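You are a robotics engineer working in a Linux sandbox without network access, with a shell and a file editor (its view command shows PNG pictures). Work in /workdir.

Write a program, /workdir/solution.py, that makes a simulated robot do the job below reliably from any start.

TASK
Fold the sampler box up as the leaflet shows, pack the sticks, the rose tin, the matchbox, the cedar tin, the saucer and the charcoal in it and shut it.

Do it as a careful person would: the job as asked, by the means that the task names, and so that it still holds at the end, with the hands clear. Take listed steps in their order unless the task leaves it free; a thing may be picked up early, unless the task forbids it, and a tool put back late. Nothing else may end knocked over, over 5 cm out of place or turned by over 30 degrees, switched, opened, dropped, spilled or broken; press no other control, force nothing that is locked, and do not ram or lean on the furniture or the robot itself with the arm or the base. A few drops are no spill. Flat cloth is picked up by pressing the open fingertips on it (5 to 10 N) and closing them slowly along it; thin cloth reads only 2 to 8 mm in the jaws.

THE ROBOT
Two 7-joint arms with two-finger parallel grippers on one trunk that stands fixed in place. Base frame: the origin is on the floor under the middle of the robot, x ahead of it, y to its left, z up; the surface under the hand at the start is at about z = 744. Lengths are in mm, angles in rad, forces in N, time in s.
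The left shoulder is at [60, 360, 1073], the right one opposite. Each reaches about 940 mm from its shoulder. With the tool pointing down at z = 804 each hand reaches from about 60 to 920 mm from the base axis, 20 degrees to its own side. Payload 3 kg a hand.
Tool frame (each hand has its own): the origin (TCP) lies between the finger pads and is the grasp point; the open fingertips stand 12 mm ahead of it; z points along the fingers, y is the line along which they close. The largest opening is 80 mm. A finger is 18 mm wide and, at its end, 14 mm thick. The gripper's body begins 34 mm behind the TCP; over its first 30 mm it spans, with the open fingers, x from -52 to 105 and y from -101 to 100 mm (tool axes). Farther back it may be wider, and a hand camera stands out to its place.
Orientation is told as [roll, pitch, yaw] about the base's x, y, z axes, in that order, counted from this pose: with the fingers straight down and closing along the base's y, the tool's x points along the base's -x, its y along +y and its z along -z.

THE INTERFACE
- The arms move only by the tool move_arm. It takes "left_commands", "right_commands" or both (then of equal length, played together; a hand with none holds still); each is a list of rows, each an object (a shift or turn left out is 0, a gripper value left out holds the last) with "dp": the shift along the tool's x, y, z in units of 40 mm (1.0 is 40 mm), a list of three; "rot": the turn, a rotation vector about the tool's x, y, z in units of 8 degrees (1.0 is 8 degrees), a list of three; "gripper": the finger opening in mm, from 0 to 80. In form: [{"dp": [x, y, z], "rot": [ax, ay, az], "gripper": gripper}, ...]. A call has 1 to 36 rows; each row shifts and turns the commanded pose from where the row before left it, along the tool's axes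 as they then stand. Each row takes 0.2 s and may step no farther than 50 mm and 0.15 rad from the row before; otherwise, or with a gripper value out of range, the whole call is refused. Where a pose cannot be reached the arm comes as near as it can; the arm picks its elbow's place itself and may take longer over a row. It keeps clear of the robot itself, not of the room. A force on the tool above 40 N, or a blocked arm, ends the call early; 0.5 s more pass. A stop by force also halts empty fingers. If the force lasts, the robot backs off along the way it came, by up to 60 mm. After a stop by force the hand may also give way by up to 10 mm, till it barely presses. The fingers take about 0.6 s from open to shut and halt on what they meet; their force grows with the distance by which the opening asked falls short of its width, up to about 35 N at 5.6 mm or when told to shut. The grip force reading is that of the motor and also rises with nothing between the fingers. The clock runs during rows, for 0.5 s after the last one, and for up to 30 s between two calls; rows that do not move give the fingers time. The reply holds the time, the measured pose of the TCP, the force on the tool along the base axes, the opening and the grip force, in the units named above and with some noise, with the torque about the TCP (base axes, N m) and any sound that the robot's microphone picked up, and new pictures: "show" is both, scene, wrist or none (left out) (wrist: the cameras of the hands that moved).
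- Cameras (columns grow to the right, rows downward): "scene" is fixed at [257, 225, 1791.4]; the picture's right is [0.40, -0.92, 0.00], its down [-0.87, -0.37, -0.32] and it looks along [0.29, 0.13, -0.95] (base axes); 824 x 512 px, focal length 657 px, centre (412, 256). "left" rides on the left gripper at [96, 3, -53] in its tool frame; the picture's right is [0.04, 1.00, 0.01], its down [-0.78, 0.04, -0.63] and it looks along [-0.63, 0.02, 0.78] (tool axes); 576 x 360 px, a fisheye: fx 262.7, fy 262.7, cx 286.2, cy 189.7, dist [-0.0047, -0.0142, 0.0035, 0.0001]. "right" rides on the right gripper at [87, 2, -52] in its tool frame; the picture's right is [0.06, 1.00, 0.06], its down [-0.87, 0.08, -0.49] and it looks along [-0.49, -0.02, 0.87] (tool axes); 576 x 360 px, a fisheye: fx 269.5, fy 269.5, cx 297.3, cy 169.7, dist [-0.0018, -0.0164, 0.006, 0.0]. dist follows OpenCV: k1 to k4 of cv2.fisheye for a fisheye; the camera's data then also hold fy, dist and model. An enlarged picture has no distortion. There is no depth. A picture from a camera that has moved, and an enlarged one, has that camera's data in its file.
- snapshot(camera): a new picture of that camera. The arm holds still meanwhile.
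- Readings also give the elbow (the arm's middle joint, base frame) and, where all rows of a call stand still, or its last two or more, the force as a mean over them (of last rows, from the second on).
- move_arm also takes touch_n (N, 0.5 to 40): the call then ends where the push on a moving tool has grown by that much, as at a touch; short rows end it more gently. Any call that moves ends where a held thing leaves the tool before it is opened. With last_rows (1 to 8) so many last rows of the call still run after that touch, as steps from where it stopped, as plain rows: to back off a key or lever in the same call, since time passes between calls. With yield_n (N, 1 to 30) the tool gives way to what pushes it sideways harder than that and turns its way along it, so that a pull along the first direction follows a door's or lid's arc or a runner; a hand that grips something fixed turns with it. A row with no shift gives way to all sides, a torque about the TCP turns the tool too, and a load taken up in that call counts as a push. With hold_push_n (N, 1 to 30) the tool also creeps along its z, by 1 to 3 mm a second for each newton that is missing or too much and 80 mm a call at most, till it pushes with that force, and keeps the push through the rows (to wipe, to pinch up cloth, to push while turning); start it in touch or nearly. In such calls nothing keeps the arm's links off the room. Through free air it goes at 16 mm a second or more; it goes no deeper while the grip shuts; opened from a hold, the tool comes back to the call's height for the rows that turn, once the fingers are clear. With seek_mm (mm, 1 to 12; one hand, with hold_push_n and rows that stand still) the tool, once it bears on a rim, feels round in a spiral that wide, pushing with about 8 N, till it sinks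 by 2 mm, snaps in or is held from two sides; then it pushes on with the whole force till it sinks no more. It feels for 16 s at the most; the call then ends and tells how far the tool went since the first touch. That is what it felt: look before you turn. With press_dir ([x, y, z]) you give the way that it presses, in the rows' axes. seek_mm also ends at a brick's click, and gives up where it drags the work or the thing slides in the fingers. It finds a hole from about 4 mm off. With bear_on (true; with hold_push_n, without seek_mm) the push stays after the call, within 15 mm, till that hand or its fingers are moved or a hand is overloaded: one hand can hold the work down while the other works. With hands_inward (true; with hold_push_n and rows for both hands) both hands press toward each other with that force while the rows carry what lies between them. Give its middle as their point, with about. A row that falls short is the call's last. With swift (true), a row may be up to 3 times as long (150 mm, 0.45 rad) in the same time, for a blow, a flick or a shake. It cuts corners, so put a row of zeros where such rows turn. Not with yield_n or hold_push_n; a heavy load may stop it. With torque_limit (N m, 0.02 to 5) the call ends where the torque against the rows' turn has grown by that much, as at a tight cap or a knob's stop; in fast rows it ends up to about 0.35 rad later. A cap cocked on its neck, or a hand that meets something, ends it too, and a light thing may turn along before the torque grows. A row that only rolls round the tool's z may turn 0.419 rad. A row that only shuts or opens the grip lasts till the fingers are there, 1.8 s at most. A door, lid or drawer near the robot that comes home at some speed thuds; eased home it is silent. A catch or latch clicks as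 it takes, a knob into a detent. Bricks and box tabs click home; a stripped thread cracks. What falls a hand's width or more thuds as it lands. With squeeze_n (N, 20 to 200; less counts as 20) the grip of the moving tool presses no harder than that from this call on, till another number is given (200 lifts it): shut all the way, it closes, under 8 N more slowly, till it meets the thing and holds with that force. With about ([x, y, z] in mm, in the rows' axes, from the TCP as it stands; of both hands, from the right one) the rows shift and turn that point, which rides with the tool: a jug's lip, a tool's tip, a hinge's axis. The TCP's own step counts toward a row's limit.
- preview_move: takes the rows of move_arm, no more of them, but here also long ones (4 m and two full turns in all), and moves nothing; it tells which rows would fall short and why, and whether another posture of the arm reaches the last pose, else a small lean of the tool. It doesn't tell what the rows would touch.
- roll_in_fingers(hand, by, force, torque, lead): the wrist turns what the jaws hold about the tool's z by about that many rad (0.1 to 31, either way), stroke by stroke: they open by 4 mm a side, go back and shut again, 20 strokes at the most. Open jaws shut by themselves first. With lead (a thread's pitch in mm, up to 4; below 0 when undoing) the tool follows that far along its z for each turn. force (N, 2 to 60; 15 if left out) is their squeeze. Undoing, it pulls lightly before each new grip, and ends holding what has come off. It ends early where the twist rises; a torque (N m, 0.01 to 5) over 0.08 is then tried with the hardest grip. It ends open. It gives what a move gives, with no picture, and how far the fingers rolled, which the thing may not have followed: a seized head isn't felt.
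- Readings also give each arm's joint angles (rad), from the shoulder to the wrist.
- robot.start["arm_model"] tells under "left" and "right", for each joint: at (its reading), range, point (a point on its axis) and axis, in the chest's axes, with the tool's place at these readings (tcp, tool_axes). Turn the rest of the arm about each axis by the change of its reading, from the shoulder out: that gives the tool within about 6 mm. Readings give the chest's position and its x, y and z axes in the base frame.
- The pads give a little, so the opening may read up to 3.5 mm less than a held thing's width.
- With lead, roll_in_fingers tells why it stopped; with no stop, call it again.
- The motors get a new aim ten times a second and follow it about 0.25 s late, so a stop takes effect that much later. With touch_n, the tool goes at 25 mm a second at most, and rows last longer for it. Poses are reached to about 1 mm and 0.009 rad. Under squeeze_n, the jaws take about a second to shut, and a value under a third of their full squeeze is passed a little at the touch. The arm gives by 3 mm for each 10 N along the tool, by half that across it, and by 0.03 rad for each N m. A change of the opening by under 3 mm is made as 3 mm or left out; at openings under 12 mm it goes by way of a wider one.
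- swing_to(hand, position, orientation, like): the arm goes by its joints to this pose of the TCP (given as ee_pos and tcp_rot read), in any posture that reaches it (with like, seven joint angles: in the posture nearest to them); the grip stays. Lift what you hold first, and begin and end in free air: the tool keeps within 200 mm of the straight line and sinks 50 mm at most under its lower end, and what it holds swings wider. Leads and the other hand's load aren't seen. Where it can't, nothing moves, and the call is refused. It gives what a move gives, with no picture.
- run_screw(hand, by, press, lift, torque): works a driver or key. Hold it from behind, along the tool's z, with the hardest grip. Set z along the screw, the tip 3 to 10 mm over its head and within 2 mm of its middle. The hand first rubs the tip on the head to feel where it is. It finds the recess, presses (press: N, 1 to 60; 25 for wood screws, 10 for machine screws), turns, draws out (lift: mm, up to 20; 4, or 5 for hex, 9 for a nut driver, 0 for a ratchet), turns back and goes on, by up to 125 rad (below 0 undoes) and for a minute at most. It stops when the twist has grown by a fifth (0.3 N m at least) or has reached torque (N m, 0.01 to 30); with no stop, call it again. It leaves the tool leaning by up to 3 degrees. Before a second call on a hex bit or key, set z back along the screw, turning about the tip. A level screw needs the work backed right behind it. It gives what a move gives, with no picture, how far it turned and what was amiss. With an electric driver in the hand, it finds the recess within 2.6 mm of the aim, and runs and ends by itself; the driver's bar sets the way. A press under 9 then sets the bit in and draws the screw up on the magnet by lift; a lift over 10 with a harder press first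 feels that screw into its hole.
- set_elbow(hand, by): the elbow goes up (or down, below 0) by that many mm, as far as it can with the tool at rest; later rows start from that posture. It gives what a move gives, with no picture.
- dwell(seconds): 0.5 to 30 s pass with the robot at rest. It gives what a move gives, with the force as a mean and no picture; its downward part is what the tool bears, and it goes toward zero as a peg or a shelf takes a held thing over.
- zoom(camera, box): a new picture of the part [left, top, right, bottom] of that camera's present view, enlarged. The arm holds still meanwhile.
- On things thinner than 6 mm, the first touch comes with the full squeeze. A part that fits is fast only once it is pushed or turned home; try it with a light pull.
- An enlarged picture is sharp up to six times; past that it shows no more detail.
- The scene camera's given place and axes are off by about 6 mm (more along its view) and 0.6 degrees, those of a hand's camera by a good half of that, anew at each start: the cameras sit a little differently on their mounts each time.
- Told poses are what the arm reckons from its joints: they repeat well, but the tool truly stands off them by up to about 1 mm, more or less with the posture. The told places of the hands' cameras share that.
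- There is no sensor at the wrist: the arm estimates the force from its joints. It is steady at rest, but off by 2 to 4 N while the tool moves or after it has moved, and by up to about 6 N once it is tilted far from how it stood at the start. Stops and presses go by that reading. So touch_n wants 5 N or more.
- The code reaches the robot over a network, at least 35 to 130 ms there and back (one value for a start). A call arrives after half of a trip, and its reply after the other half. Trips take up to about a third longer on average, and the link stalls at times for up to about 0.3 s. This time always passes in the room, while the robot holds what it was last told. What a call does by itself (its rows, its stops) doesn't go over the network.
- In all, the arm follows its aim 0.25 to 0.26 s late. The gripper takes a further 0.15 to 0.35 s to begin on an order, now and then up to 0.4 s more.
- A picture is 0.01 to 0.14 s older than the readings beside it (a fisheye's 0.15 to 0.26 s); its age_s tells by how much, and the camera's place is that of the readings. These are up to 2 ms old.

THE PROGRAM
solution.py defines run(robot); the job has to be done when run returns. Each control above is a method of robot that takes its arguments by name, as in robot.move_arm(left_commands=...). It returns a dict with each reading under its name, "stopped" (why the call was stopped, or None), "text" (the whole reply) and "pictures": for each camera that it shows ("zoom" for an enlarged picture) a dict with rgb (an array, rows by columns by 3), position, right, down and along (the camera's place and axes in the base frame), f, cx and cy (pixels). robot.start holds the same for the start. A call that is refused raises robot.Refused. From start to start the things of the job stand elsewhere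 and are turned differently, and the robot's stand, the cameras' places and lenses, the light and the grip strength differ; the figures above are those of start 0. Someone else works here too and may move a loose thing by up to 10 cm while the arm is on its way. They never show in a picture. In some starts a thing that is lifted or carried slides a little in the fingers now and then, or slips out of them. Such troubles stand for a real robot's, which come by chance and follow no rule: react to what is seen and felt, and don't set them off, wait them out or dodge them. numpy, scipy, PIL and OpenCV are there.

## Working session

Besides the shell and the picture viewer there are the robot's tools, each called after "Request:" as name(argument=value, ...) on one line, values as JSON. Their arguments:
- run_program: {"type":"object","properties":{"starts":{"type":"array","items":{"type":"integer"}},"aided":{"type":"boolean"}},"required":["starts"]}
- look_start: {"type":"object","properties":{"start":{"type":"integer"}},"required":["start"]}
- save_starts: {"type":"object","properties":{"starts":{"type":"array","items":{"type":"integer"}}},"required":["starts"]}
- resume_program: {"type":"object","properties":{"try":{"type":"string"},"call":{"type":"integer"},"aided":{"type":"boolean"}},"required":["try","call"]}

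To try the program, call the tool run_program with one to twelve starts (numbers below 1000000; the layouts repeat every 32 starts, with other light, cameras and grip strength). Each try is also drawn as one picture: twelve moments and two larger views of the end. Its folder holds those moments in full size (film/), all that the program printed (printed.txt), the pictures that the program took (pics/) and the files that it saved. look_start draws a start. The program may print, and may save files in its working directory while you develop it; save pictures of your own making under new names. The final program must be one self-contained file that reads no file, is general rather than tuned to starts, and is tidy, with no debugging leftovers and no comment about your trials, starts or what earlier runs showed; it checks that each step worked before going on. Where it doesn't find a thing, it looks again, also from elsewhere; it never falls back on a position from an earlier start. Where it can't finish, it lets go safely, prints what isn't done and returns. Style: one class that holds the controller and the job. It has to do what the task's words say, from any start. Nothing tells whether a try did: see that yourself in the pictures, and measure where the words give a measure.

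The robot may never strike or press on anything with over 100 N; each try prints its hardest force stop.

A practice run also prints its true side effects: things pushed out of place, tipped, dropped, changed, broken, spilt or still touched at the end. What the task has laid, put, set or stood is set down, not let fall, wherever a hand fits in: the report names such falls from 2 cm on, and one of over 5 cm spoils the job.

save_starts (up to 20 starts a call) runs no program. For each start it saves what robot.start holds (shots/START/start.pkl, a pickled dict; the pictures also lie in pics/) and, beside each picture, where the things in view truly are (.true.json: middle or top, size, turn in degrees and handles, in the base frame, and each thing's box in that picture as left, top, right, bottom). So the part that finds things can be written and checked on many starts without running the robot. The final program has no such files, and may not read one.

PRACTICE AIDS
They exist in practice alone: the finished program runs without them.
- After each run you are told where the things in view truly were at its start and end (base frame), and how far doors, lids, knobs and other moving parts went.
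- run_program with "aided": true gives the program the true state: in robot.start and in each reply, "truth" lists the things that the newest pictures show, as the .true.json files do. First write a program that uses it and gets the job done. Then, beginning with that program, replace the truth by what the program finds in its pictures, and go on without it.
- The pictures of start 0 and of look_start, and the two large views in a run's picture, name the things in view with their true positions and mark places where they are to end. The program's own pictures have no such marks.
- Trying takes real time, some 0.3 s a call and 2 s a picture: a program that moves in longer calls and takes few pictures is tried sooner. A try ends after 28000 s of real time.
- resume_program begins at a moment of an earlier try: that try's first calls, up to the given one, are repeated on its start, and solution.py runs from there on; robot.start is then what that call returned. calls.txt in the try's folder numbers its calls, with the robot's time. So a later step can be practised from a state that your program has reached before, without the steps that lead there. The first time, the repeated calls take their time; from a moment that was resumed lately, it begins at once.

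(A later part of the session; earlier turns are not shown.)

Request:
run_program(starts=[403,410,406,384,385,387,390,393,394,399,402,409])

```text
start 403: the program ran to its end; ended at 694 s after 476 calls; force stops 0; side effects: none; picture: runs/111_start403/film.png
truly, at the start (base frame, mm): sampler box middle [532.0, -71.0, 739.0], turned -15.0 degrees; sticks middle [502.0, -563.0, 748.0], turned -30.0 degrees; sampler box inside top [532.0, -69.0, 741.0], turned -15.0 degrees; rose tin middle [621.0, -540.0, 749.0], turned 9.0 degrees; matchbox middle [433.0, -312.0, 746.0], turned 71.0 degrees; cedar tin middle [674.0, -407.0, 749.0], turned 176.0 degrees; saucer middle [564.0, -416.0, 746.0], turned -179.0 degrees; charcoal middle [598.0, -337.0, 748.0], turned -97.0 degrees; sampler box back wall middle [561.0, 37.0, 739.0], turned to -0.0 degrees (shut 90.0, open 0.0); sampler box right side middle [639.0, -100.0, 739.0], turned to 0.0 degrees (shut 90.0, open 0.0); sampler box right back ear middle [668.0, 7.0, 739.0], turned to 0.0 degrees (shut 90.0, open 0.0); sampler box left side middle [424.0, -41.0, 739.0], turned to 0.0 degrees (shut 90.0, open 0.0); sampler box left back ear middle [454.0, 65.0, 739.0], turned to 0.0 degrees (shut 90.0, open 0.0); box leaflet middle [798.0, -91.0, 870.0], turned -97.0 degrees; sampler box lid middle [589.0, 139.0, 739.0], turned to 0.0 degrees (shut 90.0, open 0.0); sampler box front wall middle [502.0, -178.0, 739.0], turned to -0.0 degrees (shut 90.0, open 0.0)
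truly, at the end (base frame, mm): sampler box middle [469.0, -117.0, 739.0], turned -5.0 degrees; sampler box inside top [470.0, -115.0, 741.0], turned -5.0 degrees; sampler box wall top middle [462.0, -200.0, 788.0], turned to 88.8 degrees (shut 90.0, open 0.0); sampler box front wall middle [462.0, -203.0, 764.0], turned to 89.4 degrees (shut 90.0, open 0.0); sampler box inner wall middle [462.0, -196.0, 764.0], turned to 90.4 degrees (shut 90.0, open 0.0); sampler box left front ear middle [405.0, -195.0, 764.0], turned to 89.6 degrees (shut 90.0, open 0.0); sampler box lid flap middle [463.0, -192.0, 761.0], turned to 84.9 degrees (shut 90.0, open 0.0); sampler box lid middle [470.0, -110.0, 785.0], turned to 94.7 degrees (shut 90.0, open 0.0); sampler box left lid wing middle [389.0, -105.0, 766.0], turned to 93.5 degrees (shut 90.0, open 0.0); sampler box left side middle [383.0, -109.0, 764.0], turned to 89.6 degrees (shut 90.0, open 0.0); sampler box right side middle [556.0, -125.0, 764.0], turned to 89.6 degrees (shut 90.0, open 0.0); yellow leaf bowl middle [597.0, 432.0, 753.0], turned -80.0 degrees; sampler box back wall middle [477.0, -30.0, 764.0], turned to 87.6 degrees (shut 90.0, open 0.0); sampler box left back ear middle [418.0, -28.0, 764.0], turned to 89.4 degrees (shut 90.0, open 0.0); blue pond dish middle [648.0, 599.0, 752.0], turned -95.0 degrees; pink leaf bowl middle [682.0, 425.0, 753.0], turned -130.0 degrees
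truly, parts that move: sampler box back wall turns from 90 (shut) to 0 (open) degrees: -0 at the start, -2.6 to 90.5 on the way, 87.6 at the end; sampler box right side turns from 90 (shut) to 0 (open) degrees: 0 at the start, 0 to 134.7 on the way, 89.6 at the end; sampler box right back ear turns from 90 (shut) to 0 (open) degrees: 0 at the start, -0.6 to 90.8 on the way, 89.4 at the end; sampler box left side turns from 90 (shut) to 0 (open) degrees: 0 at the start, 0 to 132.5 on the way, 89.6 at the end; sampler box left back ear turns from 90 (shut) to 0 (open) degrees: 0 at the start, 0 to 91 on the way, 89.4 at the end; sampler box lid turns from 90 (shut) to 0 (open) degrees: 0 at the start, 0 to 94.7 on the way, 94.7 at the end; sampler box front wall turns from 90 (shut) to 0 (open) degrees: -0 at the start, -0 to 90.7 on the way, 89.4 at the end; sampler box left lid wing turns from 90 (shut) to 0 (open) degrees: 0 at the start, 0 to 172 on the way, 93.5 at the end

start 410: the program ran to its end; ended at 847 s after 581 calls; force stops 2, the hardest at 48 N; side effects: none; picture: runs/111_start410/film.png
truly, at the start (base frame, mm): sampler box middle [436.0, 41.0, 749.0], turned 2.0 degrees; sticks middle [384.0, -363.0, 757.0], turned -40.0 degrees; sampler box inside top [436.0, 42.0, 750.0], turned 2.0 degrees; rose tin middle [510.0, -340.0, 758.0], turned -89.0 degrees; matchbox middle [466.0, -223.0, 755.0], turned 39.0 degrees; cedar tin middle [555.0, -204.0, 758.0], turned 1.0 degrees; saucer middle [597.0, -314.0, 755.0], turned 170.0 degrees; charcoal middle [370.0, -209.0, 757.0], turned -75.0 degrees; box leaflet middle [707.0, 50.0, 880.0], turned -89.0 degrees; sampler box right side middle [547.0, 44.0, 749.0],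 turned to 0.0 degrees (shut 90.0, open 0.0); sampler box right front ear middle [550.0, -68.0, 749.0], turned to -0.0 degrees (shut 90.0, open 0.0); sampler box front wall middle [439.0, -70.0, 749.0], turned to -0.0 degrees (shut 90.0, open 0.0); sampler box right back ear middle [543.0, 155.0, 749.0], turned to 0.0 degrees (shut 90.0, open 0.0); sampler box wall top middle [440.0, -98.0, 749.0], turned to -0.0 degrees (shut 90.0, open 0.0); sampler box inner wall middle [441.0, -126.0, 749.0], turned to 0.0 degrees (shut 90.0, open 0.0); sampler box back wall middle [432.0, 152.0, 749.0], turned to -0.0 degrees (shut 90.0, open 0.0)
truly, at the end (base frame, mm): pink leaf bowl middle [548.0, 500.0, 762.0], turned -134.0 degrees; sampler box wall top middle [491.0, -93.0, 798.0], turned to 87.2 degrees (shut 90.0, open 0.0); sampler box left front ear middle [434.0, -94.0, 773.0], turned to 89.6 degrees (shut 90.0, open 0.0); sampler box front wall middle [491.0, -97.0, 773.0], turned to 89.4 degrees (shut 90.0, open 0.0); sampler box inner wall middle [491.0, -90.0, 774.0], turned to 92.0 degrees (shut 90.0, open 0.0); sampler box lid middle [490.0, -3.0, 794.0], turned to 94.7 degrees (shut 90.0, open 0.0); sampler box left side middle [403.0, -11.0, 773.0], turned to 89.6 degrees (shut 90.0, open 0.0); sampler box left lid wing middle [409.0, -7.0, 775.0], turned to 93.5 degrees (shut 90.0, open 0.0); burner leaflet middle [692.0, 730.0, 880.0], turned -89.0 degrees; sampler box right side middle [577.0, -8.0, 773.0], turned to 89.6 degrees (shut 90.0, open 0.0); sampler box left back ear middle [429.0, 72.0, 773.0], turned to 89.6 degrees (shut 90.0, open 0.0); sampler box back wall middle [488.0, 78.0, 773.0], turned to 87.6 degrees (shut 90.0, open 0.0)
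truly, parts that move: sampler box right side turns from 90 (shut) to 0 (open) degrees: 0 at the start, 0 to 133 on the way, 89.6 at the end; sampler box right front ear turns from 90 (shut) to 0 (open) degrees: -0 at the start, -0 to 94.7 on the way, 89.6 at the end; sampler box front wall turns from 90 (shut) to 0 (open) degrees: -0 at the start, -0 to 90.8 on the way, 89.4 at the end; sampler box right back ear turns from 90 (shut) to 0 (open) degrees: 0 at the start, 0 to 90.1 on the way, 89.6 at the end; sampler box wall top turns from 90 (shut) to 0 (open) degrees: -0 at the start, -0 to 98.9 on the way, 87.2 at the end; sampler box inner wall turns from 90 (shut) to 0 (open) degrees: 0 at the start, 0 to 108.4 on the way, 92 at the end; sampler box back wall turns from 90 (shut) to 0 (open) degrees: -0 at the start, -2.4 to 90.5 on the way, 87.6 at the end; sampler box lid turns from 90 (shut) to 0 (open) degrees: 0 at the start, 0 to 94.7 on the way, 94.7 at the end
clear space the charcoal is not between the fingers
clear space the right elbow would meet the wall
lay the lid flat stopped in row 9 (left hand): the force on the tool passed its limit at 40 N (the readings are from after the stop); the commanded pose is now the measured one

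start 406: the program ran to its end; ended at 791 s after 528 calls; force stops 0; side effects: none; picture: runs/111_start406/film.png
truly, at the start (base frame, mm): sampler box middle [486.0, 349.0, 745.0], turned 44.0 degrees; sticks middle [644.0, 44.0, 753.0], turned 113.0 degrees; sampler box inside top [485.0, 350.0, 746.0], turned 44.0 degrees; rose tin middle [891.0, 226.0, 754.0], turned 49.0 degrees; matchbox middle [795.0, 66.0, 751.0], turned -48.0 degrees; cedar tin middle [567.0, -2.0, 754.0], turned -19.0 degrees; saucer middle [777.0, 210.0, 751.0], turned 104.0 degrees; charcoal middle [686.0, 164.0, 753.0], turned 143.0 degrees; sampler box left side middle [406.0, 272.0, 745.0], turned to 0.0 degrees (shut 90.0, open 0.0); sampler box left back ear middle [329.0, 351.0, 745.0], turned to 0.0 degrees (shut 90.0, open 0.0); sampler box back wall middle [408.0, 429.0, 745.0], turned to -0.0 degrees (shut 90.0, open 0.0); sampler box left front ear middle [484.0, 191.0, 745.0], turned to -0.0 degrees (shut 90.0, open 0.0); sampler box front wall middle [563.0, 269.0, 745.0], turned to -0.0 degrees (shut 90.0, open 0.0); sampler box right side middle [566.0, 426.0, 745.0], turned to 0.0 degrees (shut 90.0, open 0.0); sampler box wall top middle [582.0, 249.0, 745.0], turned to -0.0 degrees (shut 90.0, open 0.0); sampler box right back ear middle [489.0, 506.0, 745.0], turned to 0.0 degrees (shut 90.0, open 0.0)
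truly, at the end (base frame, mm): box leaflet middle [712.0, 518.0, 876.0], turned -58.0 degrees; sampler box back wall middle [544.0, 320.0, 769.0], turned to 87.6 degrees (shut 90.0, open 0.0); sampler box left back ear middle [496.0, 285.0, 769.0], turned to 89.6 degrees (shut 90.0, open 0.0); yellow leaf bowl middle [231.0, 817.0, 758.0], turned -43.0 degrees; pink leaf bowl middle [303.0, 863.0, 758.0], turned -93.0 degrees; sampler box lid middle [586.0, 251.0, 790.0], turned to 94.7 degrees (shut 90.0, open 0.0); sampler box left lid wing middle [519.0, 207.0, 771.0], turned to 93.5 degrees (shut 90.0, open 0.0); sampler box left front ear middle [585.0, 144.0, 769.0], turned to 89.6 degrees (shut 90.0, open 0.0); sampler box left side middle [516.0, 200.0, 769.0], turned to 89.6 degrees (shut 90.0, open 0.0); sampler box right side middle [664.0, 291.0, 769.0], turned to 89.6 degrees (shut 90.0, open 0.0)
truly, parts that move: sampler box left side turns from 90 (shut) to 0 (open) degrees: 0 at the start, 0 to 132.9 on the way, 89.6 at the end; sampler box left back ear turns from 90 (shut) to 0 (open) degrees: 0 at the start, -0.1 to 90.9 on the way, 89.6 at the end; sampler box back wall turns from 90 (shut) to 0 (open) degrees: -0 at the start, -2.5 to 90.5 on the way, 87.6 at the end; sampler box left front ear turns from 90 (shut) to 0 (open) degrees: -0 at the start, -0.1 to 106.9 on the way, 89.6 at the end; sampler box front wall turns from 90 (shut) to 0 (open) degrees: -0 at the start, -0 to 90.8 on the way, 89.4 at the end; sampler box right side turns from 90 (shut) to 0 (open) degrees: 0 at the start, 0 to 134.5 on the way, 89.6 at the end; sampler box wall top turns from 90 (shut) to 0 (open) degrees: -0 at the start, -0 to 99 on the way, 87.9 at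 the end; sampler box right back ear turns from 90 (shut) to 0 (open) degrees: 0 at the start, -0.3 to 90.6 on the way, 89.6 at the end

start 384: the program ran to its end; ended at 856 s after 568 calls; force stops 0; side effects: none; picture: runs/111_start384/film.png
truly, at the start (base frame, mm): sampler box middle [468.0, 395.0, 745.0], turned 27.0 degrees; sticks middle [680.0, 168.0, 754.0], turned 29.0 degrees; sampler box inside top [467.0, 397.0, 747.0], turned 27.0 degrees; rose tin middle [628.0, 216.0, 755.0], turned 141.0 degrees; matchbox middle [824.0, 107.0, 752.0], turned -174.0 degrees; cedar tin middle [808.0, 287.0, 755.0], turned 36.0 degrees; saucer middle [576.0, 147.0, 752.0], turned 100.0 degrees; charcoal middle [704.0, 75.0, 754.0], turned 122.0 degrees; sampler box front wall middle [519.0, 296.0, 745.0], turned to -0.0 degrees (shut 90.0, open 0.0); sampler box wall top middle [531.0, 271.0, 745.0], turned to -0.0 degrees (shut 90.0, open 0.0); sampler box left side middle [369.0, 344.0, 745.0], turned to 0.0 degrees (shut 90.0, open 0.0); sampler box right side middle [567.0, 446.0, 745.0], turned to 0.0 degrees (shut 90.0, open 0.0); sampler box inner wall middle [544.0, 247.0, 745.0], turned to 0.0 degrees (shut 90.0, open 0.0); sampler box left front ear middle [420.0, 244.0, 745.0], turned to -0.0 degrees (shut 90.0, open 0.0); sampler box right front ear middle [618.0, 346.0, 745.0], turned to -0.0 degrees (shut 90.0, open 0.0); sampler box back wall middle [417.0, 494.0, 745.0], turned to -0.0 degrees (shut 90.0, open 0.0)
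truly, at the end (base frame, mm): sampler box back wall middle [484.0, 341.0, 770.0], turned to 87.6 degrees (shut 90.0, open 0.0); box leaflet middle [694.0, 560.0, 877.0], turned -55.0 degrees; sampler box left back ear middle [438.0, 303.0, 770.0], turned to 89.5 degrees (shut 90.0, open 0.0); sampler box lid middle [531.0, 275.0, 791.0], turned to 94.7 degrees (shut 90.0, open 0.0); sampler box right side middle [606.0, 319.0, 770.0], turned to 89.6 degrees (shut 90.0, open 0.0); sampler box left lid wing middle [466.0, 226.0, 772.0], turned to 93.7 degrees (shut 90.0, open 0.0); sampler box left side middle [464.0, 219.0, 770.0], turned to 89.6 degrees (shut 90.0, open 0.0); pink leaf bowl middle [266.0, 883.0, 759.0], turned -90.0 degrees; sampler box left front ear middle [537.0, 168.0, 770.0], turned to 89.6 degrees (shut 90.0, open 0.0); sampler box wall top middle [583.0, 201.0, 795.0], turned to 88.5 degrees (shut 90.0, open 0.0)
truly, parts that move: sampler box front wall turns from 90 (shut) to 0 (open) degrees: -0 at the start, -0 to 91 on the way, 89.4 at the end; sampler box wall top turns from 90 (shut) to 0 (open) degrees: -0 at the start, -0 to 98.7 on the way, 88.5 at the end; sampler box left side turns from 90 (shut) to 0 (open) degrees: 0 at the start, 0 to 133.6 on the way, 89.6 at the end; sampler box right side turns from 90 (shut) to 0 (open) degrees: 0 at the start, 0 to 134.3 on the way, 89.6 at the end; sampler box inner wall turns from 90 (shut) to 0 (open) degrees: 0 at the start, 0 to 107.9 on the way, 90.7 at the end; sampler box left front ear turns from 90 (shut) to 0 (open) degrees: -0 at the start, -0 to 108.2 on the way, 89.6 at the end; sampler box right front ear turns from 90 (shut) to 0 (open) degrees: -0 at the start, -0.2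 to 100.3 on the way, 89.6 at the end; sampler box back wall turns from 90 (shut) to 0 (open) degrees: -0 at the start, -2.4 to 90.5 on the way, 87.6 at the end
pack the cedar tin something slipped out of the fingers

start 385: the program ran to its end; ended at 801 s after 529 calls; force stops 0; side effects: none; picture: runs/111_start385/film.png
truly, at the start (base frame, mm): sampler box middle [647.0, -2.0, 736.0], turned 7.0 degrees; sticks middle [604.0, -396.0, 744.0], turned -86.0 degrees; sampler box inside top [647.0, 0.0, 737.0], turned 7.0 degrees; rose tin middle [692.0, -256.0, 745.0], turned -1.0 degrees; matchbox middle [768.0, -254.0, 742.0], turned 21.0 degrees; cedar tin middle [909.0, -230.0, 745.0], turned -18.0 degrees; saucer middle [817.0, -310.0, 743.0], turned 98.0 degrees; charcoal middle [626.0, -246.0, 744.0], turned 111.0 degrees; sampler box left back ear middle [524.0, 95.0, 736.0], turned to 0.0 degrees (shut 90.0, open 0.0); sampler box left side middle [537.0, -15.0, 736.0], turned to 0.0 degrees (shut 90.0, open 0.0); sampler box left lid wing middle [521.0, 205.0, 736.0], turned to 0.0 degrees (shut 90.0, open 0.0); sampler box back wall middle [634.0, 108.0, 736.0], turned to -0.0 degrees (shut 90.0, open 0.0); sampler box lid middle [622.0, 214.0, 736.0], turned to 0.0 degrees (shut 90.0, open 0.0); sampler box left front ear middle [551.0, -127.0, 736.0], turned to -0.0 degrees (shut 90.0, open 0.0); sampler box inner wall middle [667.0, -167.0, 736.0], turned to 0.0 degrees (shut 90.0, open 0.0); sampler box front wall middle [661.0, -113.0, 736.0], turned to -0.0 degrees (shut 90.0, open 0.0)
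truly, at the end (base frame, mm): sampler box left front ear middle [549.0, -97.0, 761.0], turned to 89.6 degrees (shut 90.0, open 0.0); sampler box wall top middle [606.0, -93.0, 785.0], turned to 88.3 degrees (shut 90.0, open 0.0); yellow leaf bowl middle [626.0, 556.0, 749.0], turned -70.0 degrees; sampler box front wall middle [606.0, -96.0, 761.0], turned to 89.4 degrees (shut 90.0, open 0.0); sampler box inner wall middle [606.0, -89.0, 761.0], turned to 90.9 degrees (shut 90.0, open 0.0); sampler box left side middle [513.0, -16.0, 761.0], turned to 89.6 degrees (shut 90.0, open 0.0); sampler box left lid wing middle [519.0, -11.0, 762.0], turned to 93.8 degrees (shut 90.0, open 0.0); sampler box lid middle [599.0, -3.0, 782.0], turned to 94.7 degrees (shut 90.0, open 0.0); blue pond dish middle [647.0, 729.0, 749.0], turned -85.0 degrees; pink leaf bowl middle [711.0, 564.0, 749.0], turned -120.0 degrees; sampler box left back ear middle [535.0, 69.0, 761.0], turned to 89.6 degrees (shut 90.0, open 0.0); sampler box right side middle [686.0, -3.0, 761.0], turned to 89.6 degrees (shut 90.0, open 0.0)
truly, parts that move: sampler box left back ear turns from 90 (shut) to 0 (open) degrees: 0 at the start, 0 to 91.1 on the way, 89.6 at the end; sampler box left side turns from 90 (shut) to 0 (open) degrees: 0 at the start, 0 to 131.5 on the way, 89.6 at the end; sampler box left lid wing turns from 90 (shut) to 0 (open) degrees: 0 at the start, 0 to 172 on the way, 93.8 at the end; sampler box back wall turns from 90 (shut) to 0 (open) degrees: -0 at the start, -2.5 to 90.5 on the way, 87.6 at the end; sampler box lid turns from 90 (shut) to 0 (open) degrees: 0 at the start, 0 to 94.7 on the way, 94.7 at the end; sampler box left front ear turns from 90 (shut) to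 0 (open) degrees: -0 at the start, -0 to 108.4 on the way, 89.6 at the end; sampler box inner wall turns from 90 (shut) to 0 (open) degrees: 0 at the start, 0 to 107.7 on the way, 90.9 at the end; sampler box front wall turns from 90 (shut) to 0 (open) degrees: -0 at the start, -0 to 90.9 on the way, 89.4 at the end
pack the sticks the sticks is not held by its middle

start 387: the program ran to its end; ended at 1102 s after 694 calls; force stops 1, the hardest at 40 N; side effects: none; picture: runs/111_start387/film.png
truly, at the start (base frame, mm): sampler box middle [411.0, 17.0, 733.0], turned -2.0 degrees; sticks middle [441.0, -325.0, 741.0], turned -124.0 degrees; sampler box inside top [411.0, 19.0, 734.0], turned -2.0 degrees; rose tin middle [621.0, -443.0, 742.0], turned -10.0 degrees; matchbox middle [635.0, -351.0, 739.0], turned 47.0 degrees; cedar tin middle [318.0, -318.0, 742.0], turned 91.0 degrees; saucer middle [295.0, -252.0, 740.0], turned 175.0 degrees; charcoal middle [549.0, -322.0, 741.0], turned -64.0 degrees; box leaflet middle [688.0, -54.0, 864.0], turned -98.0 degrees; sampler box right side middle [522.0, 13.0, 733.0], turned to 0.0 degrees (shut 90.0, open 0.0); sampler box right front ear middle [518.0, -100.0, 733.0], turned to -0.0 degrees (shut 90.0, open 0.0); sampler box front wall middle [407.0, -94.0, 733.0], turned to -0.0 degrees (shut 90.0, open 0.0); sampler box wall top middle [406.0, -122.0, 733.0], turned to -0.0 degrees (shut 90.0, open 0.0); sampler box right back ear middle [526.0, 123.0, 733.0], turned to 0.0 degrees (shut 90.0, open 0.0); sampler box inner wall middle [405.0, -150.0, 733.0], turned to -0.0 degrees (shut 90.0, open 0.0); sampler box back wall middle [415.0, 128.0, 733.0], turned to -0.0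 degrees (shut 90.0, open 0.0)
truly, at the end (base frame, mm): sampler box middle [434.0, -70.0, 733.0], turned -9.0 degrees; sampler box wall top middle [421.0, -152.0, 782.0], turned to 87.0 degrees (shut 90.0, open 0.0); sampler box lid flap middle [422.0, -144.0, 781.0], turned to 90.9 degrees (shut 90.0, open 0.0); sampler box front wall middle [421.0, -156.0, 758.0], turned to 89.4 degrees (shut 90.0, open 0.0); sampler box lid middle [435.0, -62.0, 792.0], turned to 86.4 degrees (shut 90.0, open 0.0); sampler box back wall middle [447.0, 17.0, 758.0], turned to 86.9 degrees (shut 90.0, open 0.0); sampler box right lid wing middle [513.0, -79.0, 773.0], turned to 97.0 degrees (shut 90.0, open 0.0); sampler box left back ear middle [387.0, 22.0, 758.0], turned to 89.4 degrees (shut 90.0, open 0.0); sampler box left lid wing middle [354.0, -55.0, 773.0], turned to 93.8 degrees (shut 90.0, open 0.0); sampler box right side middle [520.0, -83.0, 758.0], turned to 89.1 degrees (shut 90.0, open 0.0); sampler box left side middle [348.0, -57.0, 758.0], turned to 89.1 degrees (shut 90.0, open 0.0); box leaflet middle [688.0, -54.0, 864.0], turned -98.0 degrees
truly, parts that move: sampler box right side turns from 90 (shut) to 0 (open) degrees: 0 at the start, 0 to 134.3 on the way, 89.1 at the end; sampler box right front ear turns from 90 (shut) to 0 (open) degrees: -0 at the start, -0.2 to 91.5 on the way, 89.6 at the end; sampler box front wall turns from 90 (shut) to 0 (open) degrees: -0 at the start, -0 to 90.6 on the way, 89.4 at the end; sampler box wall top turns from 90 (shut) to 0 (open) degrees: -0 at the start, -0 to 98.7 on the way, 87 at the end; sampler box right back ear turns from 90 (shut) to 0 (open) degrees: 0 at the start, -0.2 to 90.7 on the way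, 89.3 at the end; sampler box inner wall turns from 90 (shut) to 0 (open) degrees: -0 at the start, -0 to 108.5 on the way, 92.1 at the end; sampler box back wall turns from 90 (shut) to 0 (open) degrees: -0 at the start, -2.5 to 90.5 on the way, 86.9 at the end; sampler box lid turns from 90 (shut) to 0 (open) degrees: 0 at the start, 0 to 86.5 on the way, 86.4 at the end
raise the near side stopped in row 6 (left hand): the force on the tool passed its limit at 40 N (the readings are from after the stop); the commanded pose is now the measured one
pack the charcoal something slipped out of the fingers
pack the charcoal the right elbow would meet the wall
shut the lid the lid does not stay shut
shut the lid the lid does not stay shut
shut the lid the lid does not stay shut
shut the lid the lid does not stay shut
shut the lid the lid does not stay shut

start 390: the program ran to its end; ended at 709 s after 473 calls; force stops 0; side effects: none; picture: runs/111_start390/film.png
truly, at the start (base frame, mm): sampler box middle [524.0, -10.0, 745.0], turned 2.0 degrees; sticks middle [482.0, -478.0, 753.0], turned -178.0 degrees; sampler box inside top [524.0, -8.0, 746.0], turned 2.0 degrees; rose tin middle [663.0, -419.0, 754.0], turned 162.0 degrees; matchbox middle [527.0, -397.0, 751.0], turned -48.0 degrees; cedar tin middle [364.0, -544.0, 754.0], turned 70.0 degrees; saucer middle [662.0, -510.0, 751.0], turned -17.0 degrees; charcoal middle [462.0, -356.0, 753.0], turned -76.0 degrees; sampler box front wall middle [529.0, -121.0, 745.0], turned to -0.0 degrees (shut 90.0, open 0.0); sampler box left front ear middle [418.0, -126.0, 745.0], turned to -0.0 degrees (shut 90.0, open 0.0); sampler box left side middle [413.0, -14.0, 745.0], turned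 to 0.0 degrees (shut 90.0, open 0.0); sampler box wall top middle [530.0, -149.0, 745.0], turned to -0.0 degrees (shut 90.0, open 0.0); sampler box inner wall middle [531.0, -176.0, 745.0], turned to -0.0 degrees (shut 90.0, open 0.0); sampler box right front ear middle [639.0, -118.0, 745.0], turned to -0.0 degrees (shut 90.0, open 0.0); sampler box right side middle [635.0, -6.0, 745.0], turned to 0.0 degrees (shut 90.0, open 0.0); sampler box back wall middle [520.0, 101.0, 745.0], turned to -0.0 degrees (shut 90.0, open 0.0)
truly, at the end (base frame, mm): sampler box inside top [466.0, -107.0, 746.0], turned -9.0 degrees; sampler box wall top middle [452.0, -191.0, 794.0], turned to 87.2 degrees (shut 90.0, open 0.0); sampler box front wall middle [452.0, -194.0, 769.0], turned to 89.4 degrees (shut 90.0, open 0.0); sampler box inner wall middle [453.0, -187.0, 770.0], turned to 91.9 degrees (shut 90.0, open 0.0); sampler box lid flap middle [454.0, -183.0, 767.0], turned to 84.9 degrees (shut 90.0, open 0.0); sampler box left front ear middle [396.0, -182.0, 769.0], turned to 89.6 degrees (shut 90.0, open 0.0); sampler box lid middle [467.0, -102.0, 790.0], turned to 94.7 degrees (shut 90.0, open 0.0); green leaf bowl middle [523.0, 410.0, 758.0], turned -118.0 degrees; sampler box right side middle [551.0, -122.0, 769.0], turned to 89.6 degrees (shut 90.0, open 0.0); sampler box left lid wing middle [386.0, -91.0, 771.0], turned to 92.8 degrees (shut 90.0, open 0.0); sampler box left side middle [380.0, -95.0, 769.0], turned to 89.6 degrees (shut 90.0, open 0.0); sampler box back wall middle [479.0, -22.0, 769.0], turned to 87.6 degrees (shut 90.0, open 0.0); yellow leaf bowl middle [615.0, 397.0, 758.0], turned -83.0 degrees; sampler box left back ear middle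 [420.0, -17.0, 769.0], turned to 89.6 degrees (shut 90.0, open 0.0); blue pond dish middle [674.0, 560.0, 758.0], turned -98.0 degrees; pink leaf bowl middle [700.0, 385.0, 758.0], turned -133.0 degrees
truly, parts that move: sampler box front wall turns from 90 (shut) to 0 (open) degrees: -0 at the start, -0.2 to 90.6 on the way, 89.4 at the end; sampler box left front ear turns from 90 (shut) to 0 (open) degrees: -0 at the start, -0 to 108.2 on the way, 89.6 at the end; sampler box left side turns from 90 (shut) to 0 (open) degrees: 0 at the start, 0 to 132.6 on the way, 89.6 at the end; sampler box wall top turns from 90 (shut) to 0 (open) degrees: -0 at the start, -0.1 to 98.9 on the way, 87.2 at the end; sampler box inner wall turns from 90 (shut) to 0 (open) degrees: -0 at the start, -0 to 108.4 on the way, 91.9 at the end; sampler box right front ear turns from 90 (shut) to 0 (open) degrees: -0 at the start, -0.8 to 90.8 on the way, 89.6 at the end; sampler box right side turns from 90 (shut) to 0 (open) degrees: 0 at the start, 0 to 135 on the way, 89.6 at the end; sampler box back wall turns from 90 (shut) to 0 (open) degrees: -0 at the start, -2.5 to 90.5 on the way, 87.6 at the end

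start 393: the program ran to its end; ended at 725 s after 485 calls; force stops 0; side effects: none; picture: runs/111_start393/film.png
truly, at the start (base frame, mm): sampler box middle [525.0, -27.0, 747.0], turned 8.0 degrees; sticks middle [404.0, -314.0, 755.0], turned 143.0 degrees; sampler box inside top [525.0, -25.0, 748.0], turned 8.0 degrees; rose tin middle [652.0, -306.0, 756.0], turned -127.0 degrees; matchbox middle [519.0, -284.0, 753.0], turned 70.0 degrees; cedar tin middle [501.0, -432.0, 756.0], turned -30.0 degrees; saucer middle [560.0, -361.0, 753.0], turned 144.0 degrees; charcoal middle [610.0, -452.0, 755.0], turned 124.0 degrees; sampler box left side middle [415.0, -42.0, 747.0], turned to 0.0 degrees (shut 90.0, open 0.0); sampler box back wall middle [510.0, 83.0, 747.0], turned to -0.0 degrees (shut 90.0, open 0.0); sampler box left back ear middle [400.0, 68.0, 747.0], turned to 0.0 degrees (shut 90.0, open 0.0); sampler box front wall middle [540.0, -137.0, 747.0], turned to -0.0 degrees (shut 90.0, open 0.0); sampler box left front ear middle [430.0, -153.0, 747.0], turned to -0.0 degrees (shut 90.0, open 0.0); sampler box right side middle [635.0, -12.0, 747.0], turned to 0.0 degrees (shut 90.0, open 0.0); sampler box wall top middle [544.0, -165.0, 747.0], turned to -0.0 degrees (shut 90.0, open 0.0); sampler box inner wall middle [547.0, -192.0, 747.0], turned to 0.0 degrees (shut 90.0, open 0.0)
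truly, at the end (base frame, mm): sampler box inside top [458.0, -40.0, 748.0], turned -9.0 degrees; sampler box wall top middle [444.0, -124.0, 796.0], turned to 87.9 degrees (shut 90.0, open 0.0); sampler box front wall middle [443.0, -127.0, 771.0], turned to 89.4 degrees (shut 90.0, open 0.0); sampler box inner wall middle [444.0, -120.0, 772.0], turned to 91.3 degrees (shut 90.0, open 0.0); sampler box left front ear middle [387.0, -115.0, 771.0], turned to 89.6 degrees (shut 90.0, open 0.0); sampler box lid middle [459.0, -35.0, 792.0], turned to 94.7 degrees (shut 90.0, open 0.0); sampler box right side middle [543.0, -56.0, 771.0], turned to 89.6 degrees (shut 90.0, open 0.0); sampler box left side middle [372.0, -28.0, 771.0], turned to 89.6 degrees (shut 90.0, open 0.0); sampler box left lid wing middle [378.0, -24.0, 773.0], turned to 93.1 degrees (shut 90.0, open 0.0); pink leaf bowl middle [691.0, 495.0, 760.0], turned -133.0 degrees; sampler box back wall middle [472.0, 45.0, 771.0], turned to 87.6 degrees (shut 90.0, open 0.0); sampler box left back ear middle [413.0, 50.0, 771.0], turned to 89.6 degrees (shut 90.0, open 0.0)
truly, parts that move: sampler box left side turns from 90 (shut) to 0 (open) degrees: 0 at the start, 0 to 132.1 on the way, 89.6 at the end; sampler box back wall turns from 90 (shut) to 0 (open) degrees: -0 at the start, -2.5 to 90.5 on the way, 87.6 at the end; sampler box left back ear turns from 90 (shut) to 0 (open) degrees: 0 at the start, 0 to 91.2 on the way, 89.6 at the end; sampler box front wall turns from 90 (shut) to 0 (open) degrees: -0 at the start, -0.1 to 90.8 on the way, 89.4 at the end; sampler box left front ear turns from 90 (shut) to 0 (open) degrees: -0 at the start, -0 to 108.6 on the way, 89.6 at the end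; sampler box right side turns from 90 (shut) to 0 (open) degrees: 0 at the start, 0 to 134.4 on the way, 89.6 at the end; sampler box wall top turns from 90 (shut) to 0 (open) degrees: -0 at the start, -0 to 98.9 on the way, 87.9 at the end; sampler box inner wall turns from 90 (shut) to 0 (open) degrees: 0 at the start, 0 to 108.4 on the way, 91.3 at the end

start 394: the program ran to its end; ended at 727 s after 491 calls; force stops 0; side effects: none; picture: runs/111_start394/film.png
truly, at the start (base frame, mm): sampler box middle [425.0, -36.0, 748.0], turned -13.0 degrees; sticks middle [447.0, -447.0, 757.0], turned 104.0 degrees; sampler box inside top [425.0, -34.0, 750.0], turned -13.0 degrees; rose tin middle [657.0, -383.0, 758.0], turned 39.0 degrees; matchbox middle [346.0, -336.0, 755.0], turned -49.0 degrees; cedar tin middle [628.0, -469.0, 758.0], turned -142.0 degrees; saucer middle [306.0, -425.0, 755.0], turned 62.0 degrees; charcoal middle [548.0, -386.0, 757.0], turned 23.0 degrees; sampler box right side middle [533.0, -61.0, 748.0], turned to 0.0 degrees (shut 90.0, open 0.0); box leaflet middle [725.0, -95.0, 880.0], turned -100.0 degrees; sampler box right front ear middle [508.0, -170.0, 748.0], turned to -0.0 degrees (shut 90.0, open 0.0); sampler box front wall middle [400.0, -144.0, 748.0], turned to -0.0 degrees (shut 90.0, open 0.0); sampler box right back ear middle [558.0, 47.0, 748.0], turned to 0.0 degrees (shut 90.0, open 0.0); sampler box wall top middle [394.0, -172.0, 748.0], turned to -0.0 degrees (shut 90.0, open 0.0); sampler box inner wall middle [387.0, -198.0, 748.0], turned to 0.0 degrees (shut 90.0, open 0.0); sampler box back wall middle [450.0, 72.0, 748.0], turned to -0.0 degrees (shut 90.0, open 0.0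)
truly, at the end (base frame, mm): sampler box inside top [446.0, -104.0, 750.0], turned -10.0 degrees; sampler box wall top middle [431.0, -188.0, 798.0], turned to 88.7 degrees (shut 90.0, open 0.0); sampler box front wall middle [430.0, -191.0, 773.0], turned to 89.4 degrees (shut 90.0, open 0.0); sampler box inner wall middle [432.0, -184.0, 774.0], turned to 90.4 degrees (shut 90.0, open 0.0); sampler box lid flap middle [433.0, -180.0, 771.0], turned to 85.0 degrees (shut 90.0, open 0.0); sampler box left front ear middle [375.0, -178.0, 773.0], turned to 89.6 degrees (shut 90.0, open 0.0); sampler box lid middle [447.0, -99.0, 794.0], turned to 94.7 degrees (shut 90.0, open 0.0); sampler box right side middle [531.0, -121.0, 773.0], turned to 89.6 degrees (shut 90.0, open 0.0); yellow leaf bowl middle [565.0, 449.0, 762.0], turned -85.0 degrees; sampler box left lid wing middle [367.0, -87.0, 775.0], turned to 93.3 degrees (shut 90.0, open 0.0); sampler box left side middle [360.0, -90.0, 773.0], turned to 89.6 degrees (shut 90.0, open 0.0); blue pond dish middle [629.0, 611.0, 761.0], turned -100.0 degrees; sampler box back wall middle [461.0, -19.0, 773.0], turned to 87.6 degrees (shut 90.0, open 0.0); sampler box left back ear middle [402.0, -13.0, 773.0], turned to 89.5 degrees (shut 90.0, open 0.0); pink leaf bowl middle [650.0, 435.0, 762.0], turned -135.0 degrees; box leaflet middle [725.0, -95.0, 880.0], turned -100.0 degrees
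truly, parts that move: sampler box right side turns from 90 (shut) to 0 (open) degrees: 0 at the start, 0 to 134.2 on the way, 89.6 at the end; sampler box right front ear turns from 90 (shut) to 0 (open) degrees: -0 at the start, -0.1 to 91.2 on the way, 89.6 at the end; sampler box front wall turns from 90 (shut) to 0 (open) degrees: -0 at the start, -0 to 90.6 on the way, 89.4 at the end; sampler box right back ear turns from 90 (shut) to 0 (open) degrees: 0 at the start, -0.2 to 91 on the way, 89.5 at the end; sampler box wall top turns from 90 (shut) to 0 (open) degrees: -0 at the start, -0 to 98.6 on the way, 88.7 at the end; sampler box inner wall turns from 90 (shut) to 0 (open) degrees: 0 at the start, 0 to 108.4 on the way, 90.4 at the end; sampler box back wall turns from 90 (shut) to 0 (open) degrees: -0 at the start, -2.5 to 90.5 on the way, 87.6 at the end; sampler box lid turns from 90 (shut) to 0 (open) degrees: 0 at the start, 0 to 94.7 on the way, 94.7 at the end

start 399: the program ran to its end; ended at 756 s after 499 calls; force stops 0; side effects: none; picture: runs/111_start399/film.png
truly, at the start (base frame, mm): sampler box middle [522.0, 9.0, 742.0], turned 12.0 degrees; sticks middle [549.0, -387.0, 751.0], turned -143.0 degrees; sampler box inside top [521.0, 10.0, 744.0], turned 12.0 degrees; rose tin middle [735.0, -283.0, 752.0], turned -99.0 degrees; matchbox middle [829.0, -279.0, 749.0], turned 18.0 degrees; cedar tin middle [673.0, -336.0, 752.0], turned 109.0 degrees; saucer middle [506.0, -232.0, 749.0], turned 64.0 degrees; charcoal middle [646.0, -223.0, 751.0], turned -26.0 degrees; sampler box right side middle [630.0, 32.0, 742.0], turned to 0.0 degrees (shut 90.0, open 0.0); sampler box front wall middle [545.0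, -100.0, 742.0], turned to -0.0 degrees (shut 90.0, open 0.0); sampler box right front ear middle [654.0, -78.0, 742.0], turned to -0.0 degrees (shut 90.0, open 0.0); sampler box back wall middle [499.0, 118.0, 742.0], turned to -0.0 degrees (shut 90.0, open 0.0); sampler box wall top middle [551.0, -127.0, 742.0], turned to -0.0 degrees (shut 90.0, open 0.0); sampler box right back ear middle [607.0, 140.0, 742.0], turned to 0.0 degrees (shut 90.0, open 0.0); sampler box left side middle [413.0, -14.0, 742.0], turned to -0.0 degrees (shut 90.0, open 0.0); sampler box inner wall middle [556.0, -154.0, 742.0], turned to -0.0 degrees (shut 90.0, open 0.0)
truly, at the end (base frame, mm): sampler box middle [503.0, 5.0, 742.0], turned 3.0 degrees; yellow leaf bowl middle [551.0, 563.0, 756.0], turned -72.0 degrees; sampler box wall top middle [506.0, -79.0, 792.0], turned to 87.8 degrees (shut 90.0, open 0.0); sampler box left front ear middle [449.0, -81.0, 767.0], turned to 89.6 degrees (shut 90.0, open 0.0); sampler box front wall middle [507.0, -82.0, 767.0], turned to 89.4 degrees (shut 90.0, open 0.0); sampler box inner wall middle [506.0, -75.0, 768.0], turned to 91.4 degrees (shut 90.0, open 0.0); pink leaf bowl middle [636.0, 568.0, 756.0], turned -122.0 degrees; sampler box left side middle [416.0, 1.0, 767.0], turned to 89.6 degrees (shut 90.0, open 0.0); sampler box lid middle [503.0, 12.0, 788.0], turned to 94.7 degrees (shut 90.0, open 0.0); sampler box left lid wing middle [422.0, 6.0, 769.0], turned to 93.5 degrees (shut 90.0, open 0.0); sampler box right side middle [589.0, 9.0, 767.0], turned to 89.6 degrees (shut 90.0, open 0.0); sampler box left back ear middle [440.0, 86.0, 767.0], turned to 89.6 degrees (shut 90.0, open 0.0); sampler box back wall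 middle [499.0, 92.0, 767.0], turned to 87.6 degrees (shut 90.0, open 0.0)
truly, parts that move: sampler box right side turns from 90 (shut) to 0 (open) degrees: 0 at the start, 0 to 134.6 on the way, 89.6 at the end; sampler box front wall turns from 90 (shut) to 0 (open) degrees: -0 at the start, -0 to 91.1 on the way, 89.4 at the end; sampler box right front ear turns from 90 (shut) to 0 (open) degrees: -0 at the start, -0.4 to 103.8 on the way, 89.6 at the end; sampler box back wall turns from 90 (shut) to 0 (open) degrees: -0 at the start, -2.5 to 90.5 on the way, 87.6 at the end; sampler box wall top turns from 90 (shut) to 0 (open) degrees: -0 at the start, -0 to 98.9 on the way, 87.8 at the end; sampler box right back ear turns from 90 (shut) to 0 (open) degrees: 0 at the start, -0.5 to 90.1 on the way, 89.6 at the end; sampler box left side turns from 90 (shut) to 0 (open) degrees: -0 at the start, -0 to 133.4 on the way, 89.6 at the end; sampler box inner wall turns from 90 (shut) to 0 (open) degrees: -0 at the start, -0 to 107.3 on the way, 91.4 at the end
clear space the saucer is not between the fingers

start 402: the program ran to its end; ended at 723 s after 483 calls; force stops 0; side effects: none; picture: runs/111_start402/film.png
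truly, at the start (base frame, mm): sampler box middle [435.0, 102.0, 748.0], turned 7.0 degrees; sticks middle [502.0, -186.0, 757.0], turned 56.0 degrees; sampler box inside top [435.0, 104.0, 750.0], turned 7.0 degrees; rose tin middle [644.0, -112.0, 758.0], turned 3.0 degrees; matchbox middle [410.0, -162.0, 755.0], turned -33.0 degrees; cedar tin middle [496.0, -316.0, 758.0], turned -159.0 degrees; saucer middle [582.0, -298.0, 755.0], turned -74.0 degrees; charcoal middle [673.0, -255.0, 757.0], turned -81.0 degrees; sampler box front wall middle [448.0, -9.0, 748.0], turned to -0.0 degrees (shut 90.0, open 0.0); sampler box left side middle [325.0, 89.0, 748.0], turned to 0.0 degrees (shut 90.0, open 0.0); sampler box left front ear middle [338.0, -23.0, 748.0], turned to -0.0 degrees (shut 90.0, open 0.0); sampler box wall top middle [451.0, -36.0, 748.0], turned to -0.0 degrees (shut 90.0, open 0.0); sampler box inner wall middle [455.0, -64.0, 748.0], turned to 0.0 degrees (shut 90.0, open 0.0); sampler box right side middle [546.0, 115.0, 748.0], turned to 0.0 degrees (shut 90.0, open 0.0); sampler box back wall middle [423.0, 212.0, 748.0], turned to -0.0 degrees (shut 90.0, open 0.0); sampler box left back ear middle [313.0, 199.0, 748.0], turned to 0.0 degrees (shut 90.0, open 0.0)
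truly, at the end (base frame, mm): sampler box inside top [517.0, 68.0, 750.0], turned 10.0 degrees; yellow leaf bowl middle [381.0, 613.0, 762.0], turned -64.0 degrees; pink leaf bowl middle [465.0, 630.0, 762.0], turned -114.0 degrees; sampler box left front ear middle [475.0, -26.0, 773.0], turned to 89.6 degrees (shut 90.0, open 0.0); sampler box wall top middle [532.0, -16.0, 798.0], turned to 87.9 degrees (shut 90.0, open 0.0); sampler box front wall middle [532.0, -19.0, 773.0], turned to 89.4 degrees (shut 90.0, open 0.0); sampler box inner wall middle [531.0, -12.0, 774.0], turned to 91.2 degrees (shut 90.0, open 0.0); burner leaflet middle [591.0, 827.0, 880.0], turned -79.0 degrees; sampler box lid flap middle [530.0, -8.0, 771.0], turned to 85.0 degrees (shut 90.0, open 0.0); sampler box left side middle [432.0, 52.0, 773.0], turned to 89.6 degrees (shut 90.0, open 0.0); sampler box left lid wing middle [437.0, 57.0, 775.0], turned to 92.9 degrees (shut 90.0, open 0.0); sampler box lid middle [516.0, 73.0, 794.0], turned to 94.7 degrees (shut 90.0, open 0.0)
truly, parts that move: sampler box front wall turns from 90 (shut) to 0 (open) degrees: -0 at the start, -0 to 90.7 on the way, 89.4 at the end; sampler box left side turns from 90 (shut) to 0 (open) degrees: 0 at the start, 0 to 134.2 on the way, 89.6 at the end; sampler box left front ear turns from 90 (shut) to 0 (open) degrees: -0 at the start, -0.2 to 107.3 on the way, 89.6 at the end; sampler box wall top turns from 90 (shut) to 0 (open) degrees: -0 at the start, -0 to 98.8 on the way, 87.9 at the end; sampler box inner wall turns from 90 (shut) to 0 (open) degrees: 0 at the start, 0 to 108.4 on the way, 91.2 at the end; sampler box right side turns from 90 (shut) to 0 (open) degrees: 0 at the start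, 0 to 134.9 on the way, 89.6 at the end; sampler box back wall turns from 90 (shut) to 0 (open) degrees: -0 at the start, -2.6 to 90.5 on the way, 87.6 at the end; sampler box left back ear turns from 90 (shut) to 0 (open) degrees: 0 at the start, -0.2 to 91.4 on the way, 89.6 at the end

start 409: the program ran to its end; ended at 709 s after 465 calls; force stops 0; side effects: none; picture: runs/111_start409/film.png
truly, at the start (base frame, mm): sampler box middle [427.0, 85.0, 744.0], turned -4.0 degrees; sticks middle [395.0, -396.0, 753.0], turned -52.0 degrees; sampler box inside top [427.0, 87.0, 746.0], turned -4.0 degrees; rose tin middle [507.0, -231.0, 754.0], turned -131.0 degrees; matchbox middle [369.0, -198.0, 751.0], turned 54.0 degrees; cedar tin middle [593.0, -339.0, 754.0], turned 13.0 degrees; saucer middle [656.0, -237.0, 751.0], turned -167.0 degrees; charcoal middle [506.0, -361.0, 753.0], turned 125.0 degrees; box leaflet middle [707.0, 61.0, 876.0], turned -88.0 degrees; sampler box right front ear middle [529.0, -35.0, 744.0], turned to -0.0 degrees (shut 90.0, open 0.0); sampler box right side middle [538.0, 77.0, 744.0], turned to 0.0 degrees (shut 90.0, open 0.0); sampler box front wall middle [418.0, -26.0, 744.0], turned to -0.0 degrees (shut 90.0, open 0.0); sampler box wall top middle [416.0, -54.0, 744.0], turned to -0.0 degrees (shut 90.0, open 0.0); sampler box inner wall middle [414.0, -81.0, 744.0], turned to 0.0 degrees (shut 90.0, open 0.0); sampler box right back ear middle [546.0, 187.0, 744.0], turned to 0.0 degrees (shut 90.0, open 0.0); sampler box back wall middle [435.0, 196.0, 744.0], turned to -0.0 degrees (shut 90.0, open 0.0)
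truly, at the end (base frame, mm): sampler box inside top [487.0, 3.0, 746.0], turned 0.0 degrees; pink leaf bowl middle [513.0, 513.0, 758.0], turned -166.0 degrees; sampler box wall top middle [487.0, -83.0, 794.0], turned to 87.8 degrees (shut 90.0, open 0.0); sampler box left front ear middle [430.0, -83.0, 769.0], turned to 89.6 degrees (shut 90.0, open 0.0); sampler box front wall middle [487.0, -86.0, 769.0], turned to 89.4 degrees (shut 90.0, open 0.0); sampler box inner wall middle [487.0, -79.0, 770.0], turned to 91.4 degrees (shut 90.0, open 0.0); sampler box lid middle [487.0, 8.0, 790.0], turned to 94.7 degrees (shut 90.0, open 0.0); sampler box left side middle [400.0, 1.0, 769.0], turned to 89.6 degrees (shut 90.0, open 0.0); sampler box left lid wing middle [406.0, 6.0, 771.0], turned to 92.6 degrees (shut 90.0, open 0.0); burner leaflet middle [687.0, 741.0, 876.0], turned -88.0 degrees; sampler box right side middle [574.0, 1.0, 769.0], turned to 89.6 degrees (shut 90.0, open 0.0); sampler box left back ear middle [428.0, 84.0, 769.0], turned to 89.7 degrees (shut 90.0, open 0.0); sampler box back wall middle [487.0, 88.0, 769.0], turned to 87.7 degrees (shut 90.0, open 0.0)
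truly, parts that move: sampler box right front ear turns from 90 (shut) to 0 (open) degrees: -0 at the start, -0.1 to 91 on the way, 89.6 at the end; sampler box right side turns from 90 (shut) to 0 (open) degrees: 0 at the start, 0 to 134.2 on the way, 89.6 at the end; sampler box front wall turns from 90 (shut) to 0 (open) degrees: -0 at the start, -0 to 90.6 on the way, 89.4 at the end; sampler box wall top turns from 90 (shut) to 0 (open) degrees: -0 at the start, -0 to 98.9 on the way, 87.8 at the end; sampler box inner wall turns from 90 (shut) to 0 (open) degrees: 0 at the start, 0 to 108.4 on the way, 91.4 at the end; sampler box right back ear turns from 90 (shut) to 0 (open) degrees: 0 at the start, -0.1 to 90.9 on the way, 89.7 at the end; sampler box back wall turns from 90 (shut) to 0 (open) degrees: -0 at the start, -2.4 to 90.5 on the way, 87.7 at the end; sampler box lid turns from 90 (shut) to 0 (open) degrees: 0 at the start, -3.4 to 94.7 on the way, 94.7 at the end
```

```bash
cd /workdir; cp -r src /tmp/src_111; grep -n "==\|!!\|  [PFHA] #" runs/111_start387/log.txt | cut -c1-230 | sed -n '1,200p' | awk 'NR<14 || NR>20' | head -90
```

```text
1:== find_blank MARK 0 0s
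14:== clear_space MARK 27 49s
28:== raise_near_side MARK 43 93s
47:!! SETBACK stopped in row 6 (left hand): the force on the tool passed its limit at 40 N (the readings are from after the stop); the commanded pose is now the mea [('raise_near_side', 1393), ('go', 1032), ('move', 1008)]
83:== raise_far_side MARK 107 197s
100:== fold_front_ears MARK 129 248s
117:== fold_front_wall MARK 150 313s
161:== fold_back_ears MARK 198 432s
188:== raise_back_wall MARK 226 506s
204:== lay_lid_flat MARK 245 566s
214:== fold_far_wing MARK 256 606s
234:== fold_near_wing MARK 277 658s
254:== fold_flap MARK 298 716s
313:  A #362 r ros? mv1
318:  H #368 [0.0 0.0 0.0] ros? w48.0
320:  H #370 [0.0 0.0 0.0] ros? w48.0
329:  P #379 [-0.6 0.2] ros?
330:== pack_matchbox MARK 380 838s
335:  A #385 r mat? mv2
340:  H #391 [0.0 0.0 0.0] mat? w35.4
342:  H #393 [-1.4 1.2 -5.0] mat? w35.4
351:  P #402 [0.9 -2.8] mat?
352:== pack_cedar_tin MARK 403 864s
357:  A #408 r ced? mv1
362:  H #414 [-1.0 0.3 0.0] ced? w47.1
364:  H #416 [3.8 -1.2 -3.0] ced? w47.1
375:  A #427 r ced? mv4
380:  H #433 [-0.0 0.0 0.0] ced? w47.7
382:  H #435 [0.0 0.0 0.0] ced? w47.7
391:  P #444 [1.2 0.3] ced?
392:== pack_saucer MARK 445 914s
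397:  A #450 r sau? mv2
402:  H #456 [0.0 0.0 0.0] sau? w46.5
404:  H #458 [0.0 0.0 0.0] sau? w46.5
415:  A #469 r sau? mv1
420:  H #475 [-0.0 0.0 0.0] sau? w47.4
422:  H #477 [0.0 0.0 0.0] sau? w47.4
431:  P #486 [-0.2 1.1] sau?
432:== pack_charcoal MARK 487 961s
437:  A #492 r cha? mv1
442:  H #498 [0.0 0.0 0.0] cha? w50.7
444:!! SETBACK something slipped out of the fingers [('pack', 2011), ('carry', 1942), ('go', 1032), ('move', 1002)]
451:!! SETBACK the right elbow would meet the wall [('review', 1221), ('travel', 1083), ('withdraw', 1037), ('go', 1032)]
466:  F #532 charcoal 19s cha? [-14 -199 0] [52 34 20] None
469:  A #535 r cha? mv1
474:  H #541 [-0.0 -0.0 0.0] cha? w33.0
476:  H #543 [0.0 0.0 0.0] cha? w33.0
485:  P #552 [0.2 0.3] sti? ros? mat? ced? sau? cha?
486:== shut_lid MARK 553 1041s
517:!! SETBACK the lid does not stay shut [('shut_lid', 2072)]
537:!! SETBACK the lid does not stay shut [('shut_lid', 2072)]
557:!! SETBACK the lid does not stay shut [('shut_lid', 2072)]
577:!! SETBACK the lid does not stay shut [('shut_lid', 2072)]
597:!! SETBACK the lid does not stay shut [('shut_lid', 2072)]
599:!! FAIL RuntimeError('gave up') []
```

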